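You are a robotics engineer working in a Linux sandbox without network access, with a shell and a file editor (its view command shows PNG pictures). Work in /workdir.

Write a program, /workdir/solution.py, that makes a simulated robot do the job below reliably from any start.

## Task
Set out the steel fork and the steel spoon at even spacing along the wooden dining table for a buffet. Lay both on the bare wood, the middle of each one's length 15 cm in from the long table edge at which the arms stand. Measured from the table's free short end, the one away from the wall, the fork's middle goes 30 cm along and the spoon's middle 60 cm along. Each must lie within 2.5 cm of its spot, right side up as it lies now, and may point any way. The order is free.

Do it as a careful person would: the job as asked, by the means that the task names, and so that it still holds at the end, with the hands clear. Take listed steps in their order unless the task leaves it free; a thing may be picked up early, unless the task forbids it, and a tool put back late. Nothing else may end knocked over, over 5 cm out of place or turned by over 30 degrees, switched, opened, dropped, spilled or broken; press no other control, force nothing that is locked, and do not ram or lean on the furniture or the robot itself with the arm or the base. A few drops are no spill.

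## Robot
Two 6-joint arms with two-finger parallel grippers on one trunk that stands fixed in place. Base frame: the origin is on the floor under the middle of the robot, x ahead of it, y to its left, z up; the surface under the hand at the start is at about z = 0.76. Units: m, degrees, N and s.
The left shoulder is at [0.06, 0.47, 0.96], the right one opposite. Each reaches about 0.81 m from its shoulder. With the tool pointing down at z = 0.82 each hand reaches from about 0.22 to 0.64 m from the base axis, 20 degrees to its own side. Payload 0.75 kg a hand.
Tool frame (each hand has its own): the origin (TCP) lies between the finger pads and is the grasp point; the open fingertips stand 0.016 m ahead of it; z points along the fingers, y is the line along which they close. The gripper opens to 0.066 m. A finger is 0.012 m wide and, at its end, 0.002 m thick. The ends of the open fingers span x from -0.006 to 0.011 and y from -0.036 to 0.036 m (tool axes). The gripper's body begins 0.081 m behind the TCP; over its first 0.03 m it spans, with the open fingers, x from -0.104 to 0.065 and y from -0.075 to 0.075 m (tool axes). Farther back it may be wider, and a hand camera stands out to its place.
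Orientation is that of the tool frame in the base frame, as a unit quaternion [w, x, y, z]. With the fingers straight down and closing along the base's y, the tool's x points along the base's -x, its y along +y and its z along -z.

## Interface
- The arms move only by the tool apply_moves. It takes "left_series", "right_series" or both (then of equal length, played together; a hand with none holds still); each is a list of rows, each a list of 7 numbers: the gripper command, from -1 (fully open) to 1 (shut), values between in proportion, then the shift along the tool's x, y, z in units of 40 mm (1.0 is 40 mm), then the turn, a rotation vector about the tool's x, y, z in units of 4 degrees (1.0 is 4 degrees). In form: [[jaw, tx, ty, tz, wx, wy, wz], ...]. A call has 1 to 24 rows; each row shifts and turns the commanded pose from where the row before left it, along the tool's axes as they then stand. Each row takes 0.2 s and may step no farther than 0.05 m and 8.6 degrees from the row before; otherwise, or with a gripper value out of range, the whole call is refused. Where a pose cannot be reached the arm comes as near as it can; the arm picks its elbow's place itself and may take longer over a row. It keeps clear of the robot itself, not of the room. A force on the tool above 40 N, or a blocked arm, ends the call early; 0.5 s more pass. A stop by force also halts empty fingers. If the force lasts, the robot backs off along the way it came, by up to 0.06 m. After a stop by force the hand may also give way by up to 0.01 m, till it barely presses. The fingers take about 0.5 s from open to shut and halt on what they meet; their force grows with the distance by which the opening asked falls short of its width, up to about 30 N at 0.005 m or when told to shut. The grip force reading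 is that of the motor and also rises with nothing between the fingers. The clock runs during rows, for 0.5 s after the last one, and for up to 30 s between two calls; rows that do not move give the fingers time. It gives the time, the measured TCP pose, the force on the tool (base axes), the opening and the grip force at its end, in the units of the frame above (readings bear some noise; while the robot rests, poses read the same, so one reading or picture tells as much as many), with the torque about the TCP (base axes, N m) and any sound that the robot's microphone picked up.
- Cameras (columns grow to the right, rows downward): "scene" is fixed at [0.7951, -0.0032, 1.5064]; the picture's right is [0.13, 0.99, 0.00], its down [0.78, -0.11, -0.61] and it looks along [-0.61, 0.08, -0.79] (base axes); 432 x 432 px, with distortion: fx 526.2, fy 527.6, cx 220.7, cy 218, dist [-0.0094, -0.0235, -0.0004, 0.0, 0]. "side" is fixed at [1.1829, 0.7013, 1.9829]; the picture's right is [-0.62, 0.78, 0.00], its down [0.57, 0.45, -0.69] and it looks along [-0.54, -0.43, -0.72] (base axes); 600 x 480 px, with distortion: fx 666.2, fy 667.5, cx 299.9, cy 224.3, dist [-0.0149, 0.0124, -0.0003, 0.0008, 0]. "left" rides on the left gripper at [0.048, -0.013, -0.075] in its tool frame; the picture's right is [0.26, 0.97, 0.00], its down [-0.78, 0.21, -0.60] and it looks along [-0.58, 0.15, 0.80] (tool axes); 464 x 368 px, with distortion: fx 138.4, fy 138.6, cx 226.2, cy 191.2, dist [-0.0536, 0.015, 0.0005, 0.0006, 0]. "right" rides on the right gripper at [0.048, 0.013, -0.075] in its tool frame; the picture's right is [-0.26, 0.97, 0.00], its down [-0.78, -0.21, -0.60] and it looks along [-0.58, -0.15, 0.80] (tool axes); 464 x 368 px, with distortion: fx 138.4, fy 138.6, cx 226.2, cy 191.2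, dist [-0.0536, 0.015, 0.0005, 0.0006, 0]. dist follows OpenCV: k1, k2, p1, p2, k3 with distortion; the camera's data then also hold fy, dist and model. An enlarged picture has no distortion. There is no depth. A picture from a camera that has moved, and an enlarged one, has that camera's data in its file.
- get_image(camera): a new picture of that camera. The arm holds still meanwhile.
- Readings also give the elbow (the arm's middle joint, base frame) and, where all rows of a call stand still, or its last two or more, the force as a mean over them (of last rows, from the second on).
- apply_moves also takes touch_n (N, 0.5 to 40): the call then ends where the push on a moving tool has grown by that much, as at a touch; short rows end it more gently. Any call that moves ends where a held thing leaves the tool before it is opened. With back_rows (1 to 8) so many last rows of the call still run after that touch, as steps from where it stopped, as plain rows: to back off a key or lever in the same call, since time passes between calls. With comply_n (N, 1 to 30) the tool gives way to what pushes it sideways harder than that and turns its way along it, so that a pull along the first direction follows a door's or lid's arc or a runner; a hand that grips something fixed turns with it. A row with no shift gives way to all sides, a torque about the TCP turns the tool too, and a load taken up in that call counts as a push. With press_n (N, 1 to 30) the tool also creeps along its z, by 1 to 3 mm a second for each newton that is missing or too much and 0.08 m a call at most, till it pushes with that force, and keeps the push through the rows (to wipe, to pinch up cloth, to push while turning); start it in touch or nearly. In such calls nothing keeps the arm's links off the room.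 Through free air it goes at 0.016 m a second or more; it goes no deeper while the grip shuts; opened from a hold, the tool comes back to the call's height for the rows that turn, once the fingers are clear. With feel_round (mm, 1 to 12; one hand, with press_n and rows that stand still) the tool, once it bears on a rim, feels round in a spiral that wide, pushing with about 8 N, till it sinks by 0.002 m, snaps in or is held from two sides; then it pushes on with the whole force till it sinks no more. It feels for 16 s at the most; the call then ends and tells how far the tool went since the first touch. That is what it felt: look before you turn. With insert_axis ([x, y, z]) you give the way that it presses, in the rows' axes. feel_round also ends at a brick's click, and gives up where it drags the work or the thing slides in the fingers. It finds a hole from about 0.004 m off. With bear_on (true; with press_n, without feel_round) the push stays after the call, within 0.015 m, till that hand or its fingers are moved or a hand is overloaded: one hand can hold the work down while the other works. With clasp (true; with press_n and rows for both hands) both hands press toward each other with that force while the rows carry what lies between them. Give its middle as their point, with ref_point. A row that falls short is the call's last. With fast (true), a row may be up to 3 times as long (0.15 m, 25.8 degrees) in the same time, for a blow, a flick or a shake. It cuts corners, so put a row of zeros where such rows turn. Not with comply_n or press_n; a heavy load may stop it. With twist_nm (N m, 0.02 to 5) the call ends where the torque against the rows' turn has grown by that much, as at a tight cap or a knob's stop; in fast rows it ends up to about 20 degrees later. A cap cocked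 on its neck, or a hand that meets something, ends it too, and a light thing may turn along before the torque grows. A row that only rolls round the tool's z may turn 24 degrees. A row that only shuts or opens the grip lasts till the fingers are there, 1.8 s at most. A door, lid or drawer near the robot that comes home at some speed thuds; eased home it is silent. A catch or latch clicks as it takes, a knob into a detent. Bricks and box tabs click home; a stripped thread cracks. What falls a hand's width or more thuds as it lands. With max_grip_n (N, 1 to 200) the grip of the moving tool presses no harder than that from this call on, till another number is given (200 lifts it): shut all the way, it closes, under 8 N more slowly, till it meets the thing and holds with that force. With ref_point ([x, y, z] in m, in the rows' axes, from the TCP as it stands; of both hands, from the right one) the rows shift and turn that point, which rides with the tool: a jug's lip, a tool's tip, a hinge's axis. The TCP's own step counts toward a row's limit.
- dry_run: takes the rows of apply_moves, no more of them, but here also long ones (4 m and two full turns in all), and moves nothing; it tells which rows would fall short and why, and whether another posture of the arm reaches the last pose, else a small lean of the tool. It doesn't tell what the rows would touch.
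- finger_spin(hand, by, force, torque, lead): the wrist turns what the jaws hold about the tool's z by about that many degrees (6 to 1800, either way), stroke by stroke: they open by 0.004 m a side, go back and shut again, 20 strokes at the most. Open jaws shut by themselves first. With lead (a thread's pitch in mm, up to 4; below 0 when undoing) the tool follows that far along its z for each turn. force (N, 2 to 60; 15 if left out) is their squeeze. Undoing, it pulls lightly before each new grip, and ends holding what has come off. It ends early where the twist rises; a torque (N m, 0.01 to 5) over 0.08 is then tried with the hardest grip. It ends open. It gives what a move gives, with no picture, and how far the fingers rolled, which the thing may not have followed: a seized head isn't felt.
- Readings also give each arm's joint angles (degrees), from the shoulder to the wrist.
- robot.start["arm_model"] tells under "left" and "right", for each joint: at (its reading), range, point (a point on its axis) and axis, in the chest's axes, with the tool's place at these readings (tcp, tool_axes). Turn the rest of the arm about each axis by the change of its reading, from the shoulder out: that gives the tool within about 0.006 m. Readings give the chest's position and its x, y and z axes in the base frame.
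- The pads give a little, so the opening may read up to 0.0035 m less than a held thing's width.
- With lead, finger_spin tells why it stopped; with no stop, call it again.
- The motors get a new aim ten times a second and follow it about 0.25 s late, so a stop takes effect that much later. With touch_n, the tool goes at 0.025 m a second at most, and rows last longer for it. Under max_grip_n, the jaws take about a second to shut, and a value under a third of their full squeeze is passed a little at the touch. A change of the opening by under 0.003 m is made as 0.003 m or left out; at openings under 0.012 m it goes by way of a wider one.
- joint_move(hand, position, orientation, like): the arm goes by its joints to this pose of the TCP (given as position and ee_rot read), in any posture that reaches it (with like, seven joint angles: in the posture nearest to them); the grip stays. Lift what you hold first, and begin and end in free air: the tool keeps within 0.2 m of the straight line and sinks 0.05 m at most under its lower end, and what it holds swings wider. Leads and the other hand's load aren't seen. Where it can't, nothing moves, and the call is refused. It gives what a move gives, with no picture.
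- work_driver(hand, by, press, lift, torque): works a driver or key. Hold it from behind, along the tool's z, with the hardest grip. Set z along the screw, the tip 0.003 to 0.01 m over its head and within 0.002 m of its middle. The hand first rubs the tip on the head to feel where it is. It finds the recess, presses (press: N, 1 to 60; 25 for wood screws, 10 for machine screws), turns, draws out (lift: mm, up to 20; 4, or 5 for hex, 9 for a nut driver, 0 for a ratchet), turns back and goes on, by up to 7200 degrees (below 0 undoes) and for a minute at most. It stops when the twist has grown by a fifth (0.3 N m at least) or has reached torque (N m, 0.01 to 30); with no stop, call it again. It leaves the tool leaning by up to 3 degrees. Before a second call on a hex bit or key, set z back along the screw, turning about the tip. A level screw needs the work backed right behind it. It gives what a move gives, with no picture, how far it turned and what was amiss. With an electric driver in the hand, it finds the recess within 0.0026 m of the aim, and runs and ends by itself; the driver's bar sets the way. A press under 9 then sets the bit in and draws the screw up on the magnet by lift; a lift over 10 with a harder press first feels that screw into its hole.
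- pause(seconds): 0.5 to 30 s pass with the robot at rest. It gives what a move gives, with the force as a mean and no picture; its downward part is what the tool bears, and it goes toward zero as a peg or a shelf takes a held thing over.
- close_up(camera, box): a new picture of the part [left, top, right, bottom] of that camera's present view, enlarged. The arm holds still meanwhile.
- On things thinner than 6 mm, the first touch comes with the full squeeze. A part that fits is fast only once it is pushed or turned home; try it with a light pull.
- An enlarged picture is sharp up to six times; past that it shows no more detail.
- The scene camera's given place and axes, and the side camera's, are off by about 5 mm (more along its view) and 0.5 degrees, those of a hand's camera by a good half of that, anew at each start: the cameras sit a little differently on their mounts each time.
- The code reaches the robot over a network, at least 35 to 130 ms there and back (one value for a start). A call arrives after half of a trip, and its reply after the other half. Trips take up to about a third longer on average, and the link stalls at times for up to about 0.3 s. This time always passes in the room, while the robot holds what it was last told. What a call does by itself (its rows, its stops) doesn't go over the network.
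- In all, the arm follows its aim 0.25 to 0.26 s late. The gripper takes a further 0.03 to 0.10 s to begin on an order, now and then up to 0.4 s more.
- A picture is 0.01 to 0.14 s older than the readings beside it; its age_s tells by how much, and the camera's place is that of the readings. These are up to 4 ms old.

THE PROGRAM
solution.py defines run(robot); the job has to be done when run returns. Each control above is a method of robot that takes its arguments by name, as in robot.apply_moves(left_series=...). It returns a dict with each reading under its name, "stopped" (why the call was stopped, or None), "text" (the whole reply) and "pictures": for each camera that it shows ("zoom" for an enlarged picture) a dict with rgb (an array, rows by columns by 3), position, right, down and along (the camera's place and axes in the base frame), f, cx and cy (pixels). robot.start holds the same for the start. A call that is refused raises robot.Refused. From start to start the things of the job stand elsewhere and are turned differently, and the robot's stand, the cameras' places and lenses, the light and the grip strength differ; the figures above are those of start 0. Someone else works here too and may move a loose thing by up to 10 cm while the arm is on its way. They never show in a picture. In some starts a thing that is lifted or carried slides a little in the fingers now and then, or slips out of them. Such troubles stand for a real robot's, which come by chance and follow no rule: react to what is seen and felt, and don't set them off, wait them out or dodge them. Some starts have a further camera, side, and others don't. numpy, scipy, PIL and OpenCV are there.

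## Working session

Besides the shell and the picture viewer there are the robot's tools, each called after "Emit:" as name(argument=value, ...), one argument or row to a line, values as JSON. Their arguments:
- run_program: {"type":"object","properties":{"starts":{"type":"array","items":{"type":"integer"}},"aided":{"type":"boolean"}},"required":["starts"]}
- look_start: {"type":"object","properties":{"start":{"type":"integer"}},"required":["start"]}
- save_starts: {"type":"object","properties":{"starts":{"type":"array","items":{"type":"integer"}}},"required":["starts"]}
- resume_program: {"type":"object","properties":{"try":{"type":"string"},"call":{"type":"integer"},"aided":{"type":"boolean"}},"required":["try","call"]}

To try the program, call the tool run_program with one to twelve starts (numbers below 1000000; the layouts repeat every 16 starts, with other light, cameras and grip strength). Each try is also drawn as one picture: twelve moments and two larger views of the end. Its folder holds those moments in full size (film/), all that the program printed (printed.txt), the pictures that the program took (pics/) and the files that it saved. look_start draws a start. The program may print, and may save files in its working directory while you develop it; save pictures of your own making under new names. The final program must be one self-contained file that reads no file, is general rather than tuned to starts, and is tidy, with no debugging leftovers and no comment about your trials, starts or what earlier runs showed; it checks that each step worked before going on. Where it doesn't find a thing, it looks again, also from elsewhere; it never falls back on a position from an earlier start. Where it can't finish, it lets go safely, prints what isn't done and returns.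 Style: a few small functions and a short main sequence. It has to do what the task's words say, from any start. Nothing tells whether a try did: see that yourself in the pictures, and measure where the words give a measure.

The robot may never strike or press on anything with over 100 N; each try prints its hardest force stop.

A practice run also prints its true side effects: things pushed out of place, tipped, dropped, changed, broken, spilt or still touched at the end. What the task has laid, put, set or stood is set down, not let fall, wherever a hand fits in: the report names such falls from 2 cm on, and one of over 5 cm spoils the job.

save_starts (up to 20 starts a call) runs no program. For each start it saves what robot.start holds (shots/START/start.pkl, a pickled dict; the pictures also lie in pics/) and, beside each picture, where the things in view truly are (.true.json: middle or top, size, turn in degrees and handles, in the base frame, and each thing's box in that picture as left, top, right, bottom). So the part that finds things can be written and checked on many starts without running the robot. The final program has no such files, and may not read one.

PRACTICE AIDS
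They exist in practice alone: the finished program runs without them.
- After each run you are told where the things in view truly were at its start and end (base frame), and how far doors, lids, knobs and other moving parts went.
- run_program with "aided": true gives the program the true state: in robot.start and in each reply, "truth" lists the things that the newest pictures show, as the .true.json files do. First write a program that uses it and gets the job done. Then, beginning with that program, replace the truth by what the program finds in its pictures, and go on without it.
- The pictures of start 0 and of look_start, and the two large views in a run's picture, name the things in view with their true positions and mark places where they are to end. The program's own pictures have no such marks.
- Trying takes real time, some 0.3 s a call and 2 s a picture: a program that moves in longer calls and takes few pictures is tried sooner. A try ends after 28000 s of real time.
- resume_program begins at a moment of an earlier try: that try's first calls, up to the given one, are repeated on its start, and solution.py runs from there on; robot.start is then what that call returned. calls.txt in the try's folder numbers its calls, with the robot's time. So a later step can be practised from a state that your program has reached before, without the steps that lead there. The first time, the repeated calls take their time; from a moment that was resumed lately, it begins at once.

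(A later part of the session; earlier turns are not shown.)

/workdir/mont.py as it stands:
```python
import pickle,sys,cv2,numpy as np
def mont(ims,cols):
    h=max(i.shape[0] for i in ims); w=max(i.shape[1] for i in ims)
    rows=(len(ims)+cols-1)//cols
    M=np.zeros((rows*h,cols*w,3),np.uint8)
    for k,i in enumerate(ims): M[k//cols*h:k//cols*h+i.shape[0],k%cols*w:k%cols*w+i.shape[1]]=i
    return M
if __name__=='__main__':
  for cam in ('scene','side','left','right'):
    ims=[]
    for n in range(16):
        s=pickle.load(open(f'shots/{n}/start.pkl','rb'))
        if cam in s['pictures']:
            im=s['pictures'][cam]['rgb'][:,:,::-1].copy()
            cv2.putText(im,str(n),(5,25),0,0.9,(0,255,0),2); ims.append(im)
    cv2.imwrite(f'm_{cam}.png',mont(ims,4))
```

```bash
cd /workdir; cat > geo.py <<'E'
import numpy as np, cv2, pickle
Z=0.76
def axes(p): return np.array([p['right'],p['down'],p['along']],float)
def project(p,P):
    c=(P-np.asarray(p['position']))@axes(p).T
    z=np.maximum(c[...,2],1e-3); x=c[...,0]/z; y=c[...,1]/z
    k1,k2,p1,p2,k3=p.get('dist',np.zeros(5)); r=x*x+y*y; g=1+r*(k1+r*(k2+r*k3))
    u=(x*g+2*p1*x*y+p2*(r+2*x*x))*p['f']+p['cx']; v=(y*g+p1*(r+2*y*y)+2*p2*x*y)*p.get('fy',p['f'])+p['cy']
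    h,w=p['rgb'].shape[:2]
    ok=(c[...,2]>0.01)&(r<1.6*((w/2/p['f'])**2+(h/2/p['f'])**2)+(0 if 'dist' in p else 100))&(u>=0)&(u<=w-1)&(v>=0)&(v<=h-1)
    return u,v,ok
def ortho(p,x0,x1,y0,y1,res):
    X,Y=np.meshgrid(np.arange(x0,x1,res),np.arange(y0,y1,res),indexing='ij')
    u,v,ok=project(p,np.dstack([X,Y,np.full_like(X,Z)]))
    im=cv2.remap(p['rgb'],u.astype('f4'),v.astype('f4'),cv2.INTER_LINEAR); im[~ok]=0
    return im
E
python3 - <<'E'
from geo import *
from mont import mont
L=pickle.load(open('runs/006_start9/log.pkl','rb'))
print([(i,l['tag'],l['cam']) for i,l in enumerate(L)])
ims=[]
for i in (4,3,5,6,8,9):
    ims.append(ortho(L[i]['pic'],0.1,0.8,-0.45,0.65,0.0018)[:,:,::-1])
cv2.imwrite('v.png',mont(ims,2))
E
```

```text
[(0, 'start', 'scene'), (1, 'start', 'right'), (2, 'start', 'left'), (3, 'start', 'side'), (4, 'parked', 'scene'), (5, 'survey', 'left'), (6, 'survey', 'right'), (7, 'far', 'scene'), (8, 'hover0.15 fork', 'left'), (9, 'hover0.05 fork', 'left'), (10, 'down fork', 'left'), (11, 'shut fork', 'left'), (12, 'lift fork', 'left'), (13, 'lift fork', 'scene'), (14, 'carry fork', 'left'), (15, 'carry fork', 'scene'), (16, 'after fork', 'left'), (17, 'far', 'scene'), (18, 'far', 'scene'), (19, 'hover0.15 spoon', 'right'), (20, 'hover0.05 spoon', 'right'), (21, 'down spoon', 'right'), (22, 'shut spoon', 'right'), (23, 'lift spoon', 'right'), (24, 'lift spoon', 'scene'), (25, 'carry spoon', 'right'), (26, 'carry spoon', 'scene'), (27, 'after spoon', 'right'), (28, 'far', 'scene')]
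```

View /workdir/v.png

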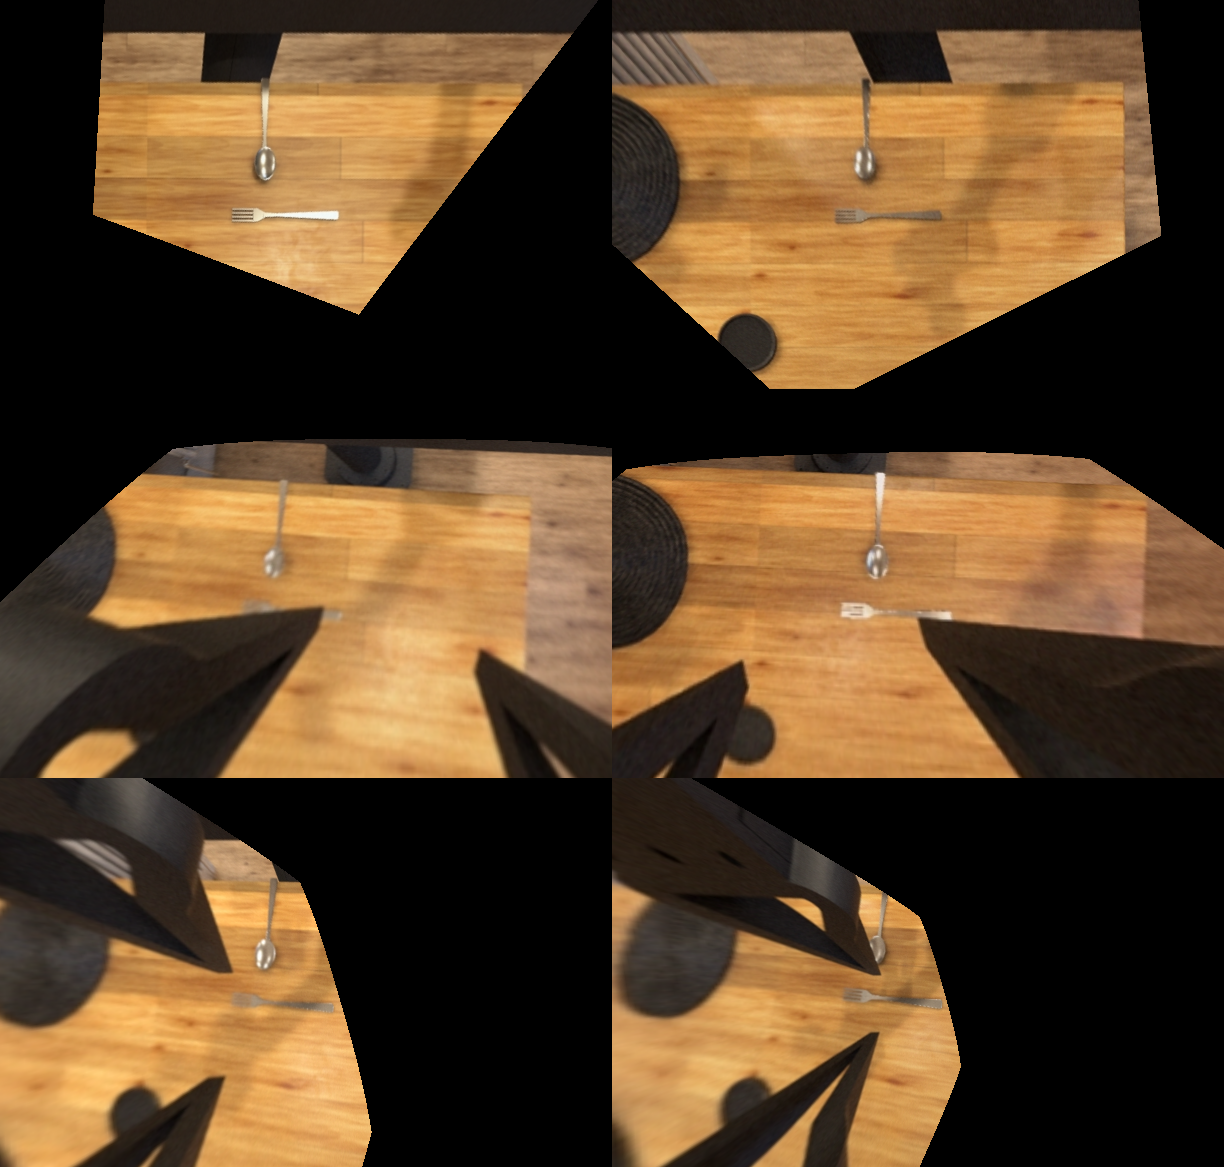

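```bash
cd /workdir; cat > solution.py <<'E'
import numpy as np, pickle, time
from scipy.spatial.transform import Rotation as Rot
Z=0.76
LOG=[]
UP=np.array([0,0,1.])
def unit(a): return np.array([np.cos(a),np.sin(a),0])
def down(yaw,lean=0): return Rot.from_euler('z',yaw)*Rot.from_euler('y',np.pi-lean)
class Arm:
    def __init__(s,robot,h):
        s.robot,s.h,s.r=robot,h,robot.start; s.jaw=-1; s.p,s.R=s.read()
        s.sh=np.array(robot.start['arm_model'][h]['point'][1])+robot.start['chest position']
    def read(s):
        q=s.r[s.h+'_ee_rot']; return np.array(s.r[s.h+'_position']), Rot.from_quat([q[1],q[2],q[3],q[0]])
    def show(s,tag):
        p,R=s.read(); r=s.r;h=s.h
        print(h,tag,'t',r['t'],p,'err',np.round((p-s.p)*1000),np.round((R*s.R.inv()).as_rotvec(degrees=True),1),'F',r[h+'_ft_force'],'w',r[h+'_grip_width'],r[h+'_gripper_force'],(r['stopped'] or '')[:300])
    def move(s,p,R=None,jaw=None,step=0.03,tag='',**kw):
        R=s.R if R is None else R
        if jaw is not None: s.jaw=jaw
        p=np.array(p); d=p-s.p; w=(s.R.inv()*R).as_rotvec()
        n=int(max(1,np.ceil(np.linalg.norm(d)/step),np.ceil(np.degrees(np.linalg.norm(w))/7)))
        rows=[[s.jaw,*((s.R*Rot.from_rotvec(w*i/n)).inv().apply(d/n)/0.04),*(np.degrees(w)/n/4)] for i in range(n)]
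        for k in range(0,n,24):
            s.r=s.robot.apply_moves(**{s.h+'_series':[[float(v) for v in r] for r in rows[k:k+24]]},**kw)
            if s.r['stopped']: break
        s.p,s.R=s.read() if s.r['stopped'] else (p,R)
        s.show(tag)
    def land(s,p):
        s.move(p+0.002*UP,step=0.006,tag='land'); zs=[s.read()[0][2]]
        for i in range(12):
            s.move(s.p-0.003*UP,tag='probe'); zs.append(s.read()[0][2])
            if i and zs[-3]-zs[-1]<0.0015 and zs[-1]-s.p[2]>0.005: break
        s.move(s.p+0.003*UP,tag='ease')
    def stretch(s,p,R): return np.linalg.norm(p-R.apply([0,0,0.2])-s.sh)
    def lean(s,p,lim=0.585):
        d=np.array(p)-s.sh; r=np.hypot(d[0],d[1]); rad=np.array([d[0],d[1],0])/r
        for a in np.radians(np.arange(0,45,0.5)):
            if np.hypot(r-0.2*np.sin(a),d[2]+0.2*np.cos(a))<=lim: break
        return Rot.from_rotvec(np.cross(rad,[0,0,1])*a)
    def look(s,tag,c=None,boxes=()):
        c=c or s.h
        r=s.robot.get_image(camera=c); pics=[r['pictures'][c]]
        for b in boxes: pics.append(s.robot.close_up(camera=c,box=b)['pictures']['zoom'])
        LOG.append(dict(tag=tag,cam=c,pics=pics,truth=r.get('truth'),hand=s.h,read=s.r[s.h+'_position'],rot=s.r[s.h+'_ee_rot'],cmd=(s.p,s.R.as_matrix())))
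        T.update({t['name']:t for t in r['truth']})
        return r
T={}
def run(robot):
    T.update({t['name']:t for t in robot.start['truth']})
    for c,p in robot.start['pictures'].items(): LOG.append(dict(tag='start',cam=c,pics=[p],truth=robot.start['truth']))
    tb=T['dining table']; al=unit(np.radians(tb['yaw'])); inn=np.cross([0,0,1],al); corner=np.array(tb['top'])-0.67*al-0.45*inn
    arms=[Arm(robot,'left'),Arm(robot,'right')]
    ya=np.arctan2(inn[1],inn[0])
    def best(*ps): return min(arms,key=lambda a:max(np.linalg.norm((p-a.sh)[:2]) for p in ps))
    def park(a):
        a.move([0.30,a.sh[1]*0.9,1.1],down(0),jaw=-1,tag='park',step=0.04)
    for a in arms: park(a)
    for c in ('scene','side'):
        if c in robot.start['pictures']:
            h,w=robot.start['pictures'][c]['rgb'].shape[:2]
            arms[0].look('parked',c,[[x,y,x+w//2,y+h//2] for x in (0,w//2) for y in (0,h//2)])
    for s_ in (0.2,0.55):
        p=corner+s_*al+0.13*inn+[0,0,0.34]
        a=best(p); a.move(p,a.lean(p)*down(ya+np.radians(-15 if a.h=='left' else 15)),tag='survey'); a.look('survey',boxes=[[20,0,240,175],[224,0,444,175]])
        if s_==0.2 and best(corner+0.55*al+0.13*inn) is not a: park(a)
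    park(a)
    HB=[[110,0,350,200]]
    for name,s_ in (('fork',0.3),('spoon',0.6)):
      goal=corner+s_*al+0.15*inn
      for att in range(4):
        c=np.array(T[name]['centre']); c[2]=Z
        if np.linalg.norm(c-goal)<0.015: break
        a=best(c,goal)
        for hgt in (0.14,0.045,0.045):
            c=np.array(T[name]['centre']); c[2]=Z
            az=np.arctan2(*(c-a.sh)[1::-1]); yaw=np.radians(T[name]['yaw']); yaw=az+(yaw-az+np.pi/2)%np.pi-np.pi/2
            p=c+[0,0,hgt+0.016]; a.move(p,a.lean(p)*down(yaw),jaw=-1,tag='hover'); r=a.look('hover%.3f '%hgt+name,boxes=HB); print(T[name])
            if hgt<0.1 and np.linalg.norm((np.array(T[name]['centre'])-c)[:2])<0.01: break
        c=np.array(T[name]['centre']); c[2]=Z
        L=a.lean(c+[0,0,0.016],0.595); side=abs(L.as_rotvec()@unit(yaw)); print('lean',np.degrees(L.magnitude()),'side',np.degrees(side))
        if side>np.radians(4):
            out=unit(yaw+np.pi/2); out*=np.sign(out@(c-a.sh)); yo=np.arctan2(out[1],out[0])
            p=c+0.035*out+0.016*UP
            ln=next(l for l in np.radians(np.arange(0,50)) if a.stretch(p,down(yo,l))<0.58); R=down(yo,ln); tip=R.apply([0.011*(ln>0),0,0.016]); print('rake lean',np.degrees(ln))
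            p=c+0.03*out-tip
            a.move(p+0.04*UP,R,jaw=-0.6,tag='over'); a.look('rake '+name,boxes=HB); a.land(p)
            a.move(a.p-0.11*out,step=0.008,tag='rake'); a.look('raked'); print(T[name])
            a.move(a.p+0.01*out+0.08*UP,tag='up'); a.look('raked'); print(T[name]); continue
        R=L*down(yaw)
        tip=R.apply([0,0,0.016])
        a.move(c-tip+[0,0,0.02],R,jaw=-0.2,tag='low')
        a.land(c-tip)
        a.move(a.p,jaw=1,tag='shut')
        a.move(c-tip+[0,0,0.035],step=0.015,tag='lift'); r=a.look('lift '+name); print(T[name])
        if a.r[a.h+'_grip_width']>0.002:
            a.move(goal-tip+[0,0,0.03],step=0.02,tag='carry'); r=a.look('carry '+name); print(T[name])
            a.land(goal-tip); a.move(a.p+0.003*UP,tag='ease')
        a.move(a.p,jaw=0,tag='open')
        p=a.p+[0,0,0.16]; a.move(p,a.lean(p)*down(yaw),tag='rise'); a.move(a.p,jaw=-1); r=a.look('after '+name,boxes=HB); print('goal',goal,T[name])
      park(a)
    for c in ('scene','side'):
        if c in robot.start['pictures']: arms[0].look('end',c)
    pickle.dump(LOG,open('log.pkl','wb'))
    print('\n'*400)
E
cat > summ.py <<'E'
import sys,re
for d in sys.argv[1:]:
    print('==',d)
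    for l in open(d+'/printed.txt'):
        l=l.rstrip()
        if not l: continue
        l=re.sub(r"'size.*'yaw'",'yaw',l)
        if 'stopped' in l or re.search(r'^\w+ (shut|ease|rake|lift|carry|open) ',l) or l.startswith(('{','goal','lean','rake')): print(l[:330])
E
```

```text
(no output)
```

Emit:
run_program(
  starts=[5,18,19],
  aided=true,
)

```text
start 5: the program ran to its end; ended at 123 s after 132 calls; force stops 0; side effects: none; picture: runs/007_start5/film.png
truly, at the start (base frame, m): fork middle [0.597, 0.806, 0.762], turned -45.0 degrees; dining table top [0.919, 0.636, 0.76], turned -45.0 degrees; spoon middle [0.549, 0.604, 0.764], turned 45.0 degrees
truly, at the end (base frame, m): fork middle [0.449, 0.692, 0.762], turned -32.0 degrees; dining table top [0.919, 0.636, 0.76], turned -45.0 degrees; spoon middle [0.656, 0.473, 0.764], turned 47.0 degrees; radiator valve knob middle [0.556, -0.606, 0.88], turned to 0.0 degrees (shut 0.0, open 240.0)
truly, parts that move: radiator valve knob turns from 0 (shut) to 240 (open) degrees: 0 at the start, 0 to 0 on the way, 0 at the end
0403 1.0 
left shut t 103.5 [0.5475 0.6034 0.7772] err [ 2.  7. 11.] [ 0.6 -0.8  0.2] F [-1.9, 0.9, 12.9] w 0.0128 33.3 
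left lift t 105.0 [0.5374 0.5973 0.7942] err [ -8.   1. -17.] [-0.2  2.2  0.1] F [-4.4, -0.7, -8.4] w 0.0128 32.8 
{'name': 'spoon', 'centre': [0.533, 0.594, 0.781], 'size': [0.185, 0.036, 0.008], 'yaw': 48.0, 'tilt': 5, 'foot_top_z': [0.77, 0.793]}
left carry t 107.7 [0.6569 0.4769 0.808 ] err [-0.  4.  2.] [0.6 0.3 0.2] F [-34.3, 0.6, 0.9] w 0.0128 32.6 
{'name': 'spoon', 'centre': [0.651, 0.473, 0.795], 'size': [0.185, 0.036, 0.008], 'yaw': 47.0, 'tilt': 4, 'foot_top_z': [0.785, 0.805]}
left land t 109.5 [0.6593 0.4768 0.7844] err [2. 3. 6.] [ 0.7 -0.4  0.2] F [8.6, 0.6, 3.6] w 0.0128 32.9 
left probe t 110.3 [0.6596 0.477  0.7824] err [2. 4. 7.] [ 0.7 -0.4  0.2] F [4.3, -0.1, 4.7] w 0.0128 32.8 
left probe t 111.2 [0.6597 0.4769 0.7811] err [2. 4. 9.] [ 0.7 -0.5  0.2] F [5.2, -0.5, 5.4] w 0.0128 32.8 
left probe t 112.1 [0.6588 0.4769 0.777 ] err [1. 4. 8.] [ 0.8 -0.3  0.2] F [-19.1, 0.7, 7.5] w 0.0128 32.8 
left probe t 112.9 [0.6596 0.4767 0.7768] err [ 2.  3. 11.] [ 0.7 -0.4  0.2] F [-3.7, 0.0, 9.8] w 0.0128 33.2 
left probe t 113.9 [0.6608 0.477  0.7767] err [ 3.  4. 14.] [ 0.8 -0.7  0.2] F [-4.5, -0.5, 11.2] w 0.0128 33.2 
left ease t 114.8 [0.6614 0.4769 0.7769] err [ 4.  4. 11.] [ 0.7 -0.8  0.2] F [-10.1, 0.5, 9.2] w 0.0128 32.8 
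left ease t 115.6 [0.6613 0.4769 0.7771] err [4. 4. 8.] [ 0.7 -0.8  0.2] F [-16.7, -0.4, 5.5] w 0.0128 33.3 
left open t 116.7 [0.6628 0.4746 0.7771] err [5. 1. 8.] [ 0.6 -1.4 -0.1] F [31.0, -1.3, 7.5] w 0.0325 0.1 
left rise t 118.6 [0.6556 0.4748 0.9057] err [ -2.   1. -23.] [0.7 2.3 0.1] F [15.4, 0.6, -2.8] w 0.0328 0.1 
left  t 119.6 [0.6559 0.4747 0.9087] err [ -1.   1. -20.] [0.7 2.  0. ] F [3.2, -0.7, -6.0] w 0.0658 0.0 
goal [0.65737049 0.47336544 0.76      ] {'name': 'spoon', 'centre': [0.656, 0.473, 0.764], 'size': [0.185, 0.036, 0.008], 'yaw': 47.0, 'tilt': 0, 'foot_top_z': [0.76, 0.767]}
left park t 122.8 [0.3033 0.4216 1.099 ] err [ 3. -1. -1.] [ 1.  -0.2  0.3] F [12.3, -2.3, 6.9] w 0.0658 0.0

start 18: the program ran to its end; ended at 80 s after 90 calls; force stops 0; side effects: none; picture: runs/007_start18/film.png
truly, at the start (base frame, m): fork middle [0.478, 0.099, 0.762], turned -90.0 degrees; dining table top [0.65, -0.25, 0.76], turned -90.0 degrees; spoon middle [0.467, -0.041, 0.764], turned 0.0 degrees; coaster middle [0.67, -0.25, 0.763], turned -90.0 degrees; place mat middle [0.38, -0.53, 0.764], turned -90.0 degrees
truly, at the end (base frame, m): fork middle [0.353, 0.116, 0.762], turned -93.0 degrees; dining table top [0.65, -0.25, 0.76], turned -90.0 degrees; spoon middle [0.352, -0.181, 0.764], turned 2.0 degrees; place mat middle [0.38, -0.53, 0.764], turned -90.0 degrees
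4686 -0.0364  0.7772] err [ 2.  5. 11.] [ 0.7 -0.6  0.2] F [-23.7, -23.0, 7.1] w 0.013 31.9 
right lift t 63.2 [ 0.4606 -0.0465  0.7838] err [ -6.  -5. -27.] [-2.1  1.9  0.1] F [-1.8, -0.8, -8.7] w 0.013 31.6 
{'name': 'spoon', 'centre': [0.458, -0.051, 0.771], 'size': [0.185, 0.036, 0.008], 'yaw': 3.0, 'tilt': 2, 'foot_top_z': [0.765, 0.777]}
right carry t 65.9 [ 0.3489 -0.1809  0.7977] err [-1. -1. -8.] [-1.   1.1 -0.1] F [12.5, 12.2, -7.8] w 0.013 31.4 
{'name': 'spoon', 'centre': [0.346, -0.186, 0.785], 'size': [0.185, 0.036, 0.008], 'yaw': 2.0, 'tilt': 1, 'foot_top_z': [0.781, 0.789]}
right land t 67.7 [ 0.3534 -0.1768  0.7863] err [3. 3. 8.] [ 0.6 -0.6 -0.1] F [2.4, 3.4, 5.5] w 0.013 31.2 
right probe t 68.5 [ 0.3531 -0.1774  0.7828] err [3. 3. 8.] [ 0.5 -0.3 -0.1] F [0.0, 1.6, 5.1] w 0.013 31.4 
right probe t 69.3 [ 0.3528 -0.1776  0.779 ] err [3. 2. 7.] [ 0.3 -0.2 -0.1] F [-1.8, -1.0, 4.7] w 0.013 32.1 
right probe t 70.2 [ 0.3532 -0.1773  0.777 ] err [3. 3. 8.] [ 0.5 -0.5 -0.1] F [-0.1, -0.3, 6.5] w 0.013 32.4 
right probe t 71.0 [ 0.3535 -0.177   0.7767] err [ 3.  3. 11.] [ 0.6 -0.5 -0.1] F [-2.9, -3.4, 13.9] w 0.013 31.7 
right probe t 71.8 [ 0.3542 -0.1764  0.7766] err [ 4.  4. 14.] [ 0.8 -0.7 -0.1] F [-2.2, -2.4, 18.9] w 0.013 31.9 
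right ease t 72.6 [ 0.3543 -0.1763  0.7766] err [ 4.  4. 11.] [ 0.8 -0.7 -0.1] F [-2.5, -2.7, 13.5] w 0.013 32.5 
right ease t 73.4 [ 0.3543 -0.1763  0.7767] err [4. 4. 8.] [ 0.8 -0.7 -0.1] F [-1.0, -1.4, 6.8] w 0.013 31.8 
right open t 74.4 [ 0.3548 -0.1806  0.7769] err [ 5. -1.  8.] [ 0.1 -0.3 -0.1] F [0.0, -3.5, 12.1] w 0.0317 0.1 
right rise t 76.3 [ 0.3493 -0.183   0.9182] err [ -1.  -3. -11.] [-1.3  1.1 -0.1] F [0.1, -0.9, -8.7] w 0.0328 0.0 
right  t 77.3 [ 0.349  -0.1827  0.9192] err [ -1.  -3. -10.] [-1.3  1.4 -0.2] F [1.2, 0.5, -7.5] w 0.0659 0.0 
goal [ 0.35 -0.18  0.76] {'name': 'spoon', 'centre': [0.352, -0.181, 0.764], 'size': [0.185, 0.036, 0.008], 'yaw': 2.0, 'tilt': 0, 'foot_top_z': [0.76, 0.767]}
right park t 79.8 [ 0.298  -0.4217  1.0935] err [-2.  1. -7.] [0.3 1.3 0. ] F [1.6, 0.9, -8.2] w 0.0659 0.0

start 19: the program ran to its end; ended at 81 s after 92 calls; force stops 1, the hardest at 40 N; side effects: none; picture: runs/007_start19/film.png
truly, at the start (base frame, m): fork middle [0.504, 0.168, 0.762], turned -90.0 degrees; dining table top [0.65, -0.25, 0.76], turned -90.0 degrees; spoon middle [0.443, -0.056, 0.764], turned 0.0 degrees; coaster middle [0.67, -0.25, 0.763], turned -90.0 degrees; place mat middle [0.38, -0.53, 0.764], turned -90.0 degrees
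truly, at the end (base frame, m): fork middle [0.351, 0.116, 0.762], turned -83.0 degrees; dining table top [0.65, -0.25, 0.76], turned -90.0 degrees; spoon middle [0.352, -0.168, 0.764], turned -2.0 degrees; place mat middle [0.38, -0.53, 0.764], turned -90.0 degrees
 -0.0613  0.7938] err [ -2.  -5. -17.] [-1.4  1.5 -0. ] F [13.2, 14.6, -8.2] w 0.013 26.1 
{'name': 'spoon', 'centre': [0.44, -0.052, 0.782], 'size': [0.185, 0.036, 0.008], 'yaw': -2.0, 'tilt': 1, 'foot_top_z': [0.777, 0.787]}
right carry t 65.6 [ 0.3481 -0.182   0.8016] err [-2. -2. -4.] [-0.9  1.3 -0. ] F [10.8, 11.8, -7.6] w 0.013 26.0 
{'name': 'spoon', 'centre': [0.347, -0.174, 0.789], 'size': [0.185, 0.036, 0.008], 'yaw': -2.0, 'tilt': 1, 'foot_top_z': [0.785, 0.793]}
right land t 67.3 [ 0.3524 -0.1781  0.7891] err [ 2.  2. 11.] [ 0.7 -0.3  0. ] F [3.0, 2.7, 6.7] w 0.013 25.8 
right probe t 68.3 [ 0.352  -0.1783  0.7863] err [ 2.  2. 11.] [ 0.7 -0.3  0. ] F [1.2, 2.7, 6.8] w 0.013 25.8 
right probe t 69.1 [ 0.3513 -0.1792  0.782 ] err [ 1.  1. 10.] [ 0.5 -0.1  0. ] F [-0.1, -1.1, 5.9] w 0.013 26.2 
right probe t 69.9 [ 0.3515 -0.179   0.7801] err [ 1.  1. 11.] [ 0.6 -0.1  0. ] F [0.5, -0.9, 4.9] w 0.013 25.7 
right probe t 70.7 [ 0.3514 -0.179   0.7761] err [ 1.  1. 10.] [ 0.5 -0.1  0. ] F [-1.4, -3.1, 7.6] w 0.013 26.0 
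right probe t 71.5 [ 0.3521 -0.1782  0.7761] err [ 2.  2. 13.] [ 0.7 -0.3  0. ] F [-0.3, -0.4, 9.6] w 0.013 26.3 
right probe t 72.3 [ 0.3524 -0.1779  0.7759] err [ 2.  2. 16.] [ 0.7 -0.5 -0.1] F [-2.9, -3.4, 15.8] w 0.013 26.3 
right ease t 73.1 [ 0.3525 -0.1778  0.7758] err [ 2.  2. 13.] [ 0.8 -0.5 -0.1] F [-2.7, -2.9, 10.8] w 0.013 25.6 
right ease t 73.9 [ 0.3525 -0.1778  0.7758] err [ 2.  2. 10.] [ 0.8 -0.5  0. ] F [-2.0, -2.3, 4.6] w 0.013 25.9 
right open t 75.0 [ 0.3521 -0.1749  0.7766] err [ 2.  5. 11.] [ 1.  -0.6  0. ] F [-2.0, -0.1, 3.1] w 0.0322 0.1 
right rise t 76.8 [ 0.3466 -0.1832  0.9185] err [-3. -3. -8.] [-1.1  1.3 -0.2] F [-0.4, 0.8, -8.9] w 0.033 0.0 
right  t 78.6 [ 0.346  -0.183   0.9193] err [-4. -3. -7.] [-1.1  1.4 -0.2] F [1.5, 2.0, 0.5] w 0.066 0.1 
goal [ 0.35 -0.18  0.76] {'name': 'spoon', 'centre': [0.352, -0.168, 0.764], 'size': [0.185, 0.036, 0.008], 'yaw': -2.0, 'tilt': 0, 'foot_top_z': [0.76, 0.767]}
right park t 81.0 [ 0.299  -0.4227  1.0973] err [-1.  0. -3.] [0.5 1.1 0.2] F [2.5, 0.0, -7.2] w 0.066 0.0
```

```bash
cd /workdir; python3 summ.py runs/007_start5 | cut -c1-150 | head -22; python3 summ.py runs/007_start19 | grep -v ease | cut -c1-250 | head -22
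```

```text
== runs/007_start5
{'name': 'fork', 'centre': [0.597, 0.806, 0.762], yaw: -45.0, 'tilt': 0, 'foot_top_z': [0.76, 0.763]}
{'name': 'fork', 'centre': [0.597, 0.806, 0.762], yaw: -45.0, 'tilt': 0, 'foot_top_z': [0.76, 0.763]}
lean 11.5 side 11.207011521135316
rake lean 27.0
left ease t 29.7 [0.6214 0.8267 0.7805] err [ 1. -2.  2.] [-0.5 -0.2 -0. ] F [6.1, 4.0, 7.5] w 0.0531 0.0
left rake t 33.1 [0.5474 0.7551 0.7804] err [5. 4. 2.] [ 0.4 -0.5 -1. ] F [18.4, 11.4, 2.4] w 0.0528 0.0
{'name': 'fork', 'centre': [0.542, 0.748, 0.762], yaw: -41.0, 'tilt': 0, 'foot_top_z': [0.76, 0.764]}
{'name': 'fork', 'centre': [0.535, 0.74, 0.762], yaw: -34.0, 'tilt': 0, 'foot_top_z': [0.76, 0.763]}
{'name': 'fork', 'centre': [0.535, 0.74, 0.762], yaw: -34.0, 'tilt': 0, 'foot_top_z': [0.76, 0.763]}
{'name': 'fork', 'centre': [0.535, 0.74, 0.762], yaw: -34.0, 'tilt': 0, 'foot_top_z': [0.76, 0.763]}
lean 0.0 side 0.0
left ease t 45.7 [0.5366 0.7393 0.777 ] err [ 2. -1.  5.] [-0.4 -0.5  0.1] F [-1.0, 0.0, 11.0] w 0.0391 0.1
left shut t 46.8 [0.5367 0.7402 0.7774] err [2. 0. 5.] [-0.1 -0.4  0.1] F [-14.2, -7.0, 6.1] w 0.0133 32.9
left lift t 48.0 [0.5275 0.7346 0.7851] err [ -8.  -5. -26.] [-2.1  2.6  0.2] F [-3.7, -0.9, -7.9] w 0.0133 32.9
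{'name': 'fork', 'centre': [0.527, 0.737, 0.77], yaw: -34.0, 'tilt': 3, 'foot_top_z': [0.767, 0.774]}
left carry t 50.4 [0.4635 0.6948 0.7925] err [0. 0. 0.] [0. 0. 0.] F [1.5, 0.9, -0.4] w 0.0 24.7 stopped in row 5 (left hand): the held thing left the
{'name': 'fork', 'centre': [0.501, 0.72, 0.762], yaw: -32.0, 'tilt': 0, 'foot_top_z': [0.76, 0.763]}
left ease t 54.7 [0.4494 0.6865 0.7771] err [4. 1. 2.] [ 0.4 -0.6 -0.1] F [9.3, 4.4, 3.7] w 0.0 25.0
left ease t 55.6 [0.4493 0.6865 0.7773] err [ 4.  1. -1.] [ 0.3 -0.7 -0.1] F [11.1, 4.6, -3.0] w 0.0 24.3
left open t 57.5 [0.448  0.6843 0.7776] err [ 3. -1. -0.] [-0.1 -0.4  0. ] F [2.5, -1.0, 5.1] w 0.0319 0.1
goal [0.44523846 0.68549747 0.76      ] {'name': 'fork', 'centre': [0.501, 0.72, 0.762], yaw: -32.0, 'tilt': 0, 'foot_top_z': [0.76, 0.763]}
== runs/007_start19
{'name': 'fork', 'centre': [0.504, 0.168, 0.762], yaw: -90.0, 'tilt': 0, 'foot_top_z': [0.76, 0.763]}
{'name': 'fork', 'centre': [0.504, 0.168, 0.762], yaw: -90.0, 'tilt': 0, 'foot_top_z': [0.76, 0.763]}
lean 0.0 side 0.0
left shut t 28.4 [0.5077 0.1674 0.775 ] err [ 4. -1.  9.] [-0.5 -0.8  0.2] F [-15.5, 11.1, 6.1] w 0.0133 26.4
left lift t 29.9 [0.4993 0.1726 0.7889] err [ -5.   5. -22.] [1.4 2.  0.2] F [0.3, 0.5, -9.7] w 0.0133 26.2
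{'name': 'fork', 'centre': [0.496, 0.173, 0.776], yaw: -84.0, 'tilt': 3, 'foot_top_z': [0.773, 0.78]}
left carry t 32.5 [0.351  0.1231 0.7925] err [  1.   3. -14.] [1.6 1.  0.3] F [12.1, -14.7, -7.4] w 0.0133 25.7
{'name': 'fork', 'centre': [0.346, 0.121, 0.78], yaw: -83.0, 'tilt': 3, 'foot_top_z': [0.776, 0.784]}
left open t 40.9 [0.3519 0.1171 0.7747] err [ 2. -3.  6.] [-0.2 -0.4  0.4] F [-1.6, -0.2, 8.9] w 0.0324 0.1
goal [0.35 0.12 0.76] {'name': 'fork', 'centre': [0.351, 0.116, 0.762], yaw: -83.0, 'tilt': 0, 'foot_top_z': [0.76, 0.763]}
{'name': 'spoon', 'centre': [0.443, -0.056, 0.764], yaw: 0.0, 'tilt': 0, 'foot_top_z': [0.76, 0.767]}
{'name': 'spoon', 'centre': [0.443, -0.056, 0.764], yaw: 0.0, 'tilt': 0, 'foot_top_z': [0.76, 0.767]}
lean 0.0 side 0.0
right shut t 62.1 [ 0.4471 -0.0546  0.7755] err [0. 0. 0.] [0. 0. 0.] F [4.3, 4.0, -0.1] w 0.0205 0.0 stopped in row 1 (right hand): the force on the tool passed its limit at 40 N (the readings are from after the stop); the commanded pose is now the 
right lift t 63.3 [ 0.4412 -0.0613  0.7938] err [ -2.  -5. -17.] [-1.4  1.5 -0. ] F [13.2, 14.6, -8.2] w 0.013 26.1
{'name': 'spoon', 'centre': [0.44, -0.052, 0.782], yaw: -2.0, 'tilt': 1, 'foot_top_z': [0.777, 0.787]}
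right carry t 65.6 [ 0.3481 -0.182   0.8016] err [-2. -2. -4.] [-0.9  1.3 -0. ] F [10.8, 11.8, -7.6] w 0.013 26.0
{'name': 'spoon', 'centre': [0.347, -0.174, 0.789], yaw: -2.0, 'tilt': 1, 'foot_top_z': [0.785, 0.793]}
right open t 75.0 [ 0.3521 -0.1749  0.7766] err [ 2.  5. 11.] [ 1.  -0.6  0. ] F [-2.0, -0.1, 3.1] w 0.0322 0.1
goal [ 0.35 -0.18  0.76] {'name': 'spoon', 'centre': [0.352, -0.168, 0.764], yaw: -2.0, 'tilt': 0, 'foot_top_z': [0.76, 0.767]}
```

```bash
cd /workdir; python3 - <<'E'
s=open('solution.py').read()
s=s.replace("T={}\n","T={}\nimport builtins\ndef print(*a):\n    with open('dbg.txt','a') as f: builtins.print(*a,file=f)\n")
s=s.replace("    print('\\n'*400)\n","")
s=s.replace("s.move(s.p+0.003*UP,tag='ease')\n    def stretch","s.move(s.p+0.005*UP,tag='ease')\n    def stretch")
s=s.replace("a.move(a.p,jaw=1,tag='shut')","a.move(a.p,jaw=1,tag='shut')\n        if a.r['stopped']: a.move(a.p,tag='shut')")
s=s.replace("c-tip+[0,0,0.035]","c-tip+[0,0,0.045]")
s=s.replace("a.land(goal-tip); a.move(a.p+0.003*UP,tag='ease')","if not a.r['stopped']: a.land(goal-tip); a.move(a.p+0.002*UP,tag='ease')")
s=s.replace("jaw=-0.2,tag='low'","jaw=-0.1,tag='low'")
open('solution.py','w').write(s)
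E
sed -i 's#/printed.txt#/dbg.txt#' summ.py
```

```text
(no output)
```

Emit:
run_program(
  starts=[32,33,36,38,39,40,41,42,43,44,45,46],
  aided=true,
)

```text
start 32: the program ran to its end; ended at 115 s after 137 calls; force stops 0; side effects: none; picture: runs/008_start32/film.png
truly, at the start (base frame, m): fork middle [0.485, 0.207, 0.762], turned -90.0 degrees; dining table top [0.7, -0.2, 0.76], turned -90.0 degrees; spoon middle [0.361, -0.038, 0.764], turned 0.0 degrees; coaster middle [0.72, -0.2, 0.763], turned -90.0 degrees; place mat middle [0.43, -0.48, 0.764], turned -90.0 degrees
truly, at the end (base frame, m): fork middle [0.404, 0.169, 0.762], turned -87.0 degrees; dining table top [0.7, -0.2, 0.76], turned -90.0 degrees; spoon middle [0.4, -0.125, 0.764], turned -4.0 degrees; place mat middle [0.43, -0.48, 0.764], turned -90.0 degrees

start 33: the program ran to its end; ended at 142 s after 182 calls; force stops 0; side effects: none; picture: runs/008_start33/film.png
truly, at the start (base frame, m): fork middle [0.514, 0.186, 0.762], turned -90.0 degrees; dining table top [0.7, -0.2, 0.76], turned -90.0 degrees; spoon middle [0.371, -0.028, 0.764], turned 0.0 degrees
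truly, at the end (base frame, m): fork middle [0.406, 0.17, 0.762], turned -93.0 degrees; dining table top [0.7, -0.2, 0.76], turned -90.0 degrees; spoon middle [0.403, -0.122, 0.764], turned -16.0 degrees; place mat middle [0.43, -0.48, 0.764], turned -90.0 degrees

start 36: the program ran to its end; ended at 80 s after 91 calls; force stops 0; side effects: none; picture: runs/008_start36/film.png
truly, at the start (base frame, m): fork middle [0.469, 0.179, 0.762], turned -90.0 degrees; dining table top [0.65, -0.25, 0.76], turned -90.0 degrees; spoon middle [0.421, -0.07, 0.764], turned 0.0 degrees; coaster middle [0.67, -0.25, 0.763], turned -90.0 degrees
truly, at the end (base frame, m): fork middle [0.354, 0.118, 0.762], turned -93.0 degrees; dining table top [0.65, -0.25, 0.76], turned -90.0 degrees; spoon middle [0.351, -0.182, 0.764], turned -3.0 degrees; place mat middle [0.38, -0.53, 0.764], turned -90.0 degrees

start 38: the program ran to its end; ended at 82 s after 90 calls; force stops 0; side effects: none; picture: runs/008_start38/film.png
truly, at the start (base frame, m): fork middle [0.504, 0.159, 0.762], turned -90.0 degrees; dining table top [0.65, -0.25, 0.76], turned -90.0 degrees; spoon middle [0.423, -0.101, 0.764], turned 0.0 degrees; coaster middle [0.67, -0.25, 0.763], turned -90.0 degrees; place mat middle [0.38, -0.53, 0.764], turned -90.0 degrees
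truly, at the end (base frame, m): fork middle [0.357, 0.118, 0.762], turned -92.0 degrees; dining table top [0.65, -0.25, 0.76], turned -90.0 degrees; spoon middle [0.35, -0.175, 0.764], turned -1.0 degrees; place mat middle [0.38, -0.53, 0.764], turned -90.0 degrees

start 39: the program ran to its end; ended at 76 s after 90 calls; force stops 0; side effects: none; picture: runs/008_start39/film.png
truly, at the start (base frame, m): fork middle [0.507, 0.19, 0.762], turned -90.0 degrees; dining table top [0.65, -0.25, 0.76], turned -90.0 degrees; spoon middle [0.454, -0.033, 0.764], turned 0.0 degrees; coaster middle [0.67, -0.25, 0.763], turned -90.0 degrees; place mat middle [0.38, -0.53, 0.764], turned -90.0 degrees
truly, at the end (base frame, m): fork middle [0.354, 0.118, 0.762], turned -91.0 degrees; dining table top [0.65, -0.25, 0.76], turned -90.0 degrees; spoon middle [0.352, -0.172, 0.764], turned 1.0 degrees; place mat middle [0.38, -0.53, 0.764], turned -90.0 degrees

start 40: the program ran to its end; ended at 72 s after 90 calls; force stops 0; side effects: none; picture: runs/008_start40/film.png
truly, at the start (base frame, m): fork middle [0.443, 0.162, 0.762], turned -90.0 degrees; dining table top [0.65, -0.25, 0.76], turned -90.0 degrees; spoon middle [0.311, -0.102, 0.764], turned 0.0 degrees; coaster middle [0.67, -0.25, 0.763], turned -90.0 degrees
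truly, at the end (base frame, m): fork middle [0.358, 0.119, 0.762], turned -90.0 degrees; dining table top [0.65, -0.25, 0.76], turned -90.0 degrees; spoon middle [0.351, -0.176, 0.764], turned 1.0 degrees; place mat middle [0.38, -0.53, 0.764], turned -90.0 degrees

start 41: the program ran to its end; ended at 81 s after 91 calls; force stops 0; side effects: none; picture: runs/008_start41/film.png
truly, at the start (base frame, m): fork middle [0.492, 0.051, 0.762], turned -90.0 degrees; dining table top [0.7, -0.2, 0.76], turned -90.0 degrees; spoon middle [0.34, 0.013, 0.764], turned 0.0 degrees; place mat middle [0.43, -0.48, 0.764], turned -90.0 degrees; coaster middle [0.72, -0.2, 0.763], turned -90.0 degrees
truly, at the end (base frame, m): fork middle [0.407, 0.166, 0.762], turned -82.0 degrees; dining table top [0.7, -0.2, 0.76], turned -90.0 degrees; spoon middle [0.4, -0.132, 0.764], turned 3.0 degrees; place mat middle [0.43, -0.48, 0.764], turned -90.0 degrees

start 42: the program ran to its end; ended at 76 s after 90 calls; force stops 0; side effects: none; picture: runs/008_start42/film.png
truly, at the start (base frame, m): fork middle [0.418, 0.215, 0.762], turned -90.0 degrees; dining table top [0.65, -0.25, 0.76], turned -90.0 degrees; spoon middle [0.305, -0.049, 0.764], turned 0.0 degrees; coaster middle [0.67, -0.25, 0.763], turned -90.0 degrees
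truly, at the end (base frame, m): fork middle [0.356, 0.12, 0.762], turned -91.0 degrees; dining table top [0.65, -0.25, 0.76], turned -90.0 degrees; spoon middle [0.35, -0.18, 0.764], turned -3.0 degrees; place mat middle [0.38, -0.53, 0.764], turned -90.0 degrees

start 43: the program ran to its end; ended at 73 s after 86 calls; force stops 0; side effects: none; picture: runs/008_start43/film.png
truly, at the start (base frame, m): fork middle [0.531, 0.226, 0.762], turned -90.0 degrees; dining table top [0.65, -0.25, 0.76], turned -90.0 degrees; spoon middle [0.439, -0.019, 0.764], turned 0.0 degrees; coaster middle [0.67, -0.25, 0.763], turned -90.0 degrees
truly, at the end (base frame, m): fork middle [0.351, 0.113, 0.762], turned -88.0 degrees; dining table top [0.65, -0.25, 0.76], turned -90.0 degrees; spoon middle [0.351, -0.174, 0.764], turned 5.0 degrees; place mat middle [0.38, -0.53, 0.764], turned -90.0 degrees

start 44: the program ran to its end; ended at 69 s after 86 calls; force stops 0; side effects: none; picture: runs/008_start44/film.png
truly, at the start (base frame, m): fork middle [0.414, 0.251, 0.762], turned -90.0 degrees; dining table top [0.7, -0.2, 0.76], turned -90.0 degrees; spoon middle [0.328, -0.005, 0.764], turned 0.0 degrees; place mat middle [0.43, -0.48, 0.764], turned -90.0 degrees; coaster middle [0.72, -0.2, 0.763], turned -90.0 degrees
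truly, at the end (base frame, m): fork middle [0.403, 0.171, 0.762], turned -92.0 degrees; dining table top [0.7, -0.2, 0.76], turned -90.0 degrees; spoon middle [0.4, -0.125, 0.764], turned 8.0 degrees; place mat middle [0.43, -0.48, 0.764], turned -90.0 degrees

start 45: the program ran to its end; ended at 90 s after 113 calls; force stops 0; side effects: none; picture: runs/008_start45/film.png
truly, at the start (base frame, m): fork middle [0.481, 0.151, 0.762], turned -90.0 degrees; dining table top [0.7, -0.25, 0.76], turned -90.0 degrees; spoon middle [0.335, -0.049, 0.764], turned 0.0 degrees
truly, at the end (base frame, m): fork middle [0.403, 0.119, 0.762], turned -94.0 degrees; dining table top [0.7, -0.25, 0.76], turned -90.0 degrees; spoon middle [0.4, -0.178, 0.764], turned 0.0 degrees; place mat middle [0.43, -0.53, 0.764], turned -90.0 degrees

start 46: the program ran to its end; ended at 78 s after 89 calls; force stops 0; side effects: none; picture: runs/008_start46/film.png
truly, at the start (base frame, m): fork middle [0.483, 0.143, 0.762], turned -90.0 degrees; dining table top [0.7, -0.25, 0.76], turned -90.0 degrees; spoon middle [0.396, -0.006, 0.764], turned 0.0 degrees
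truly, at the end (base frame, m): fork middle [0.405, 0.118, 0.762], turned -91.0 degrees; dining table top [0.7, -0.25, 0.76], turned -90.0 degrees; spoon middle [0.4, -0.175, 0.764], turned -3.0 degrees; place mat middle [0.43, -0.53, 0.764], turned -90.0 degrees
```

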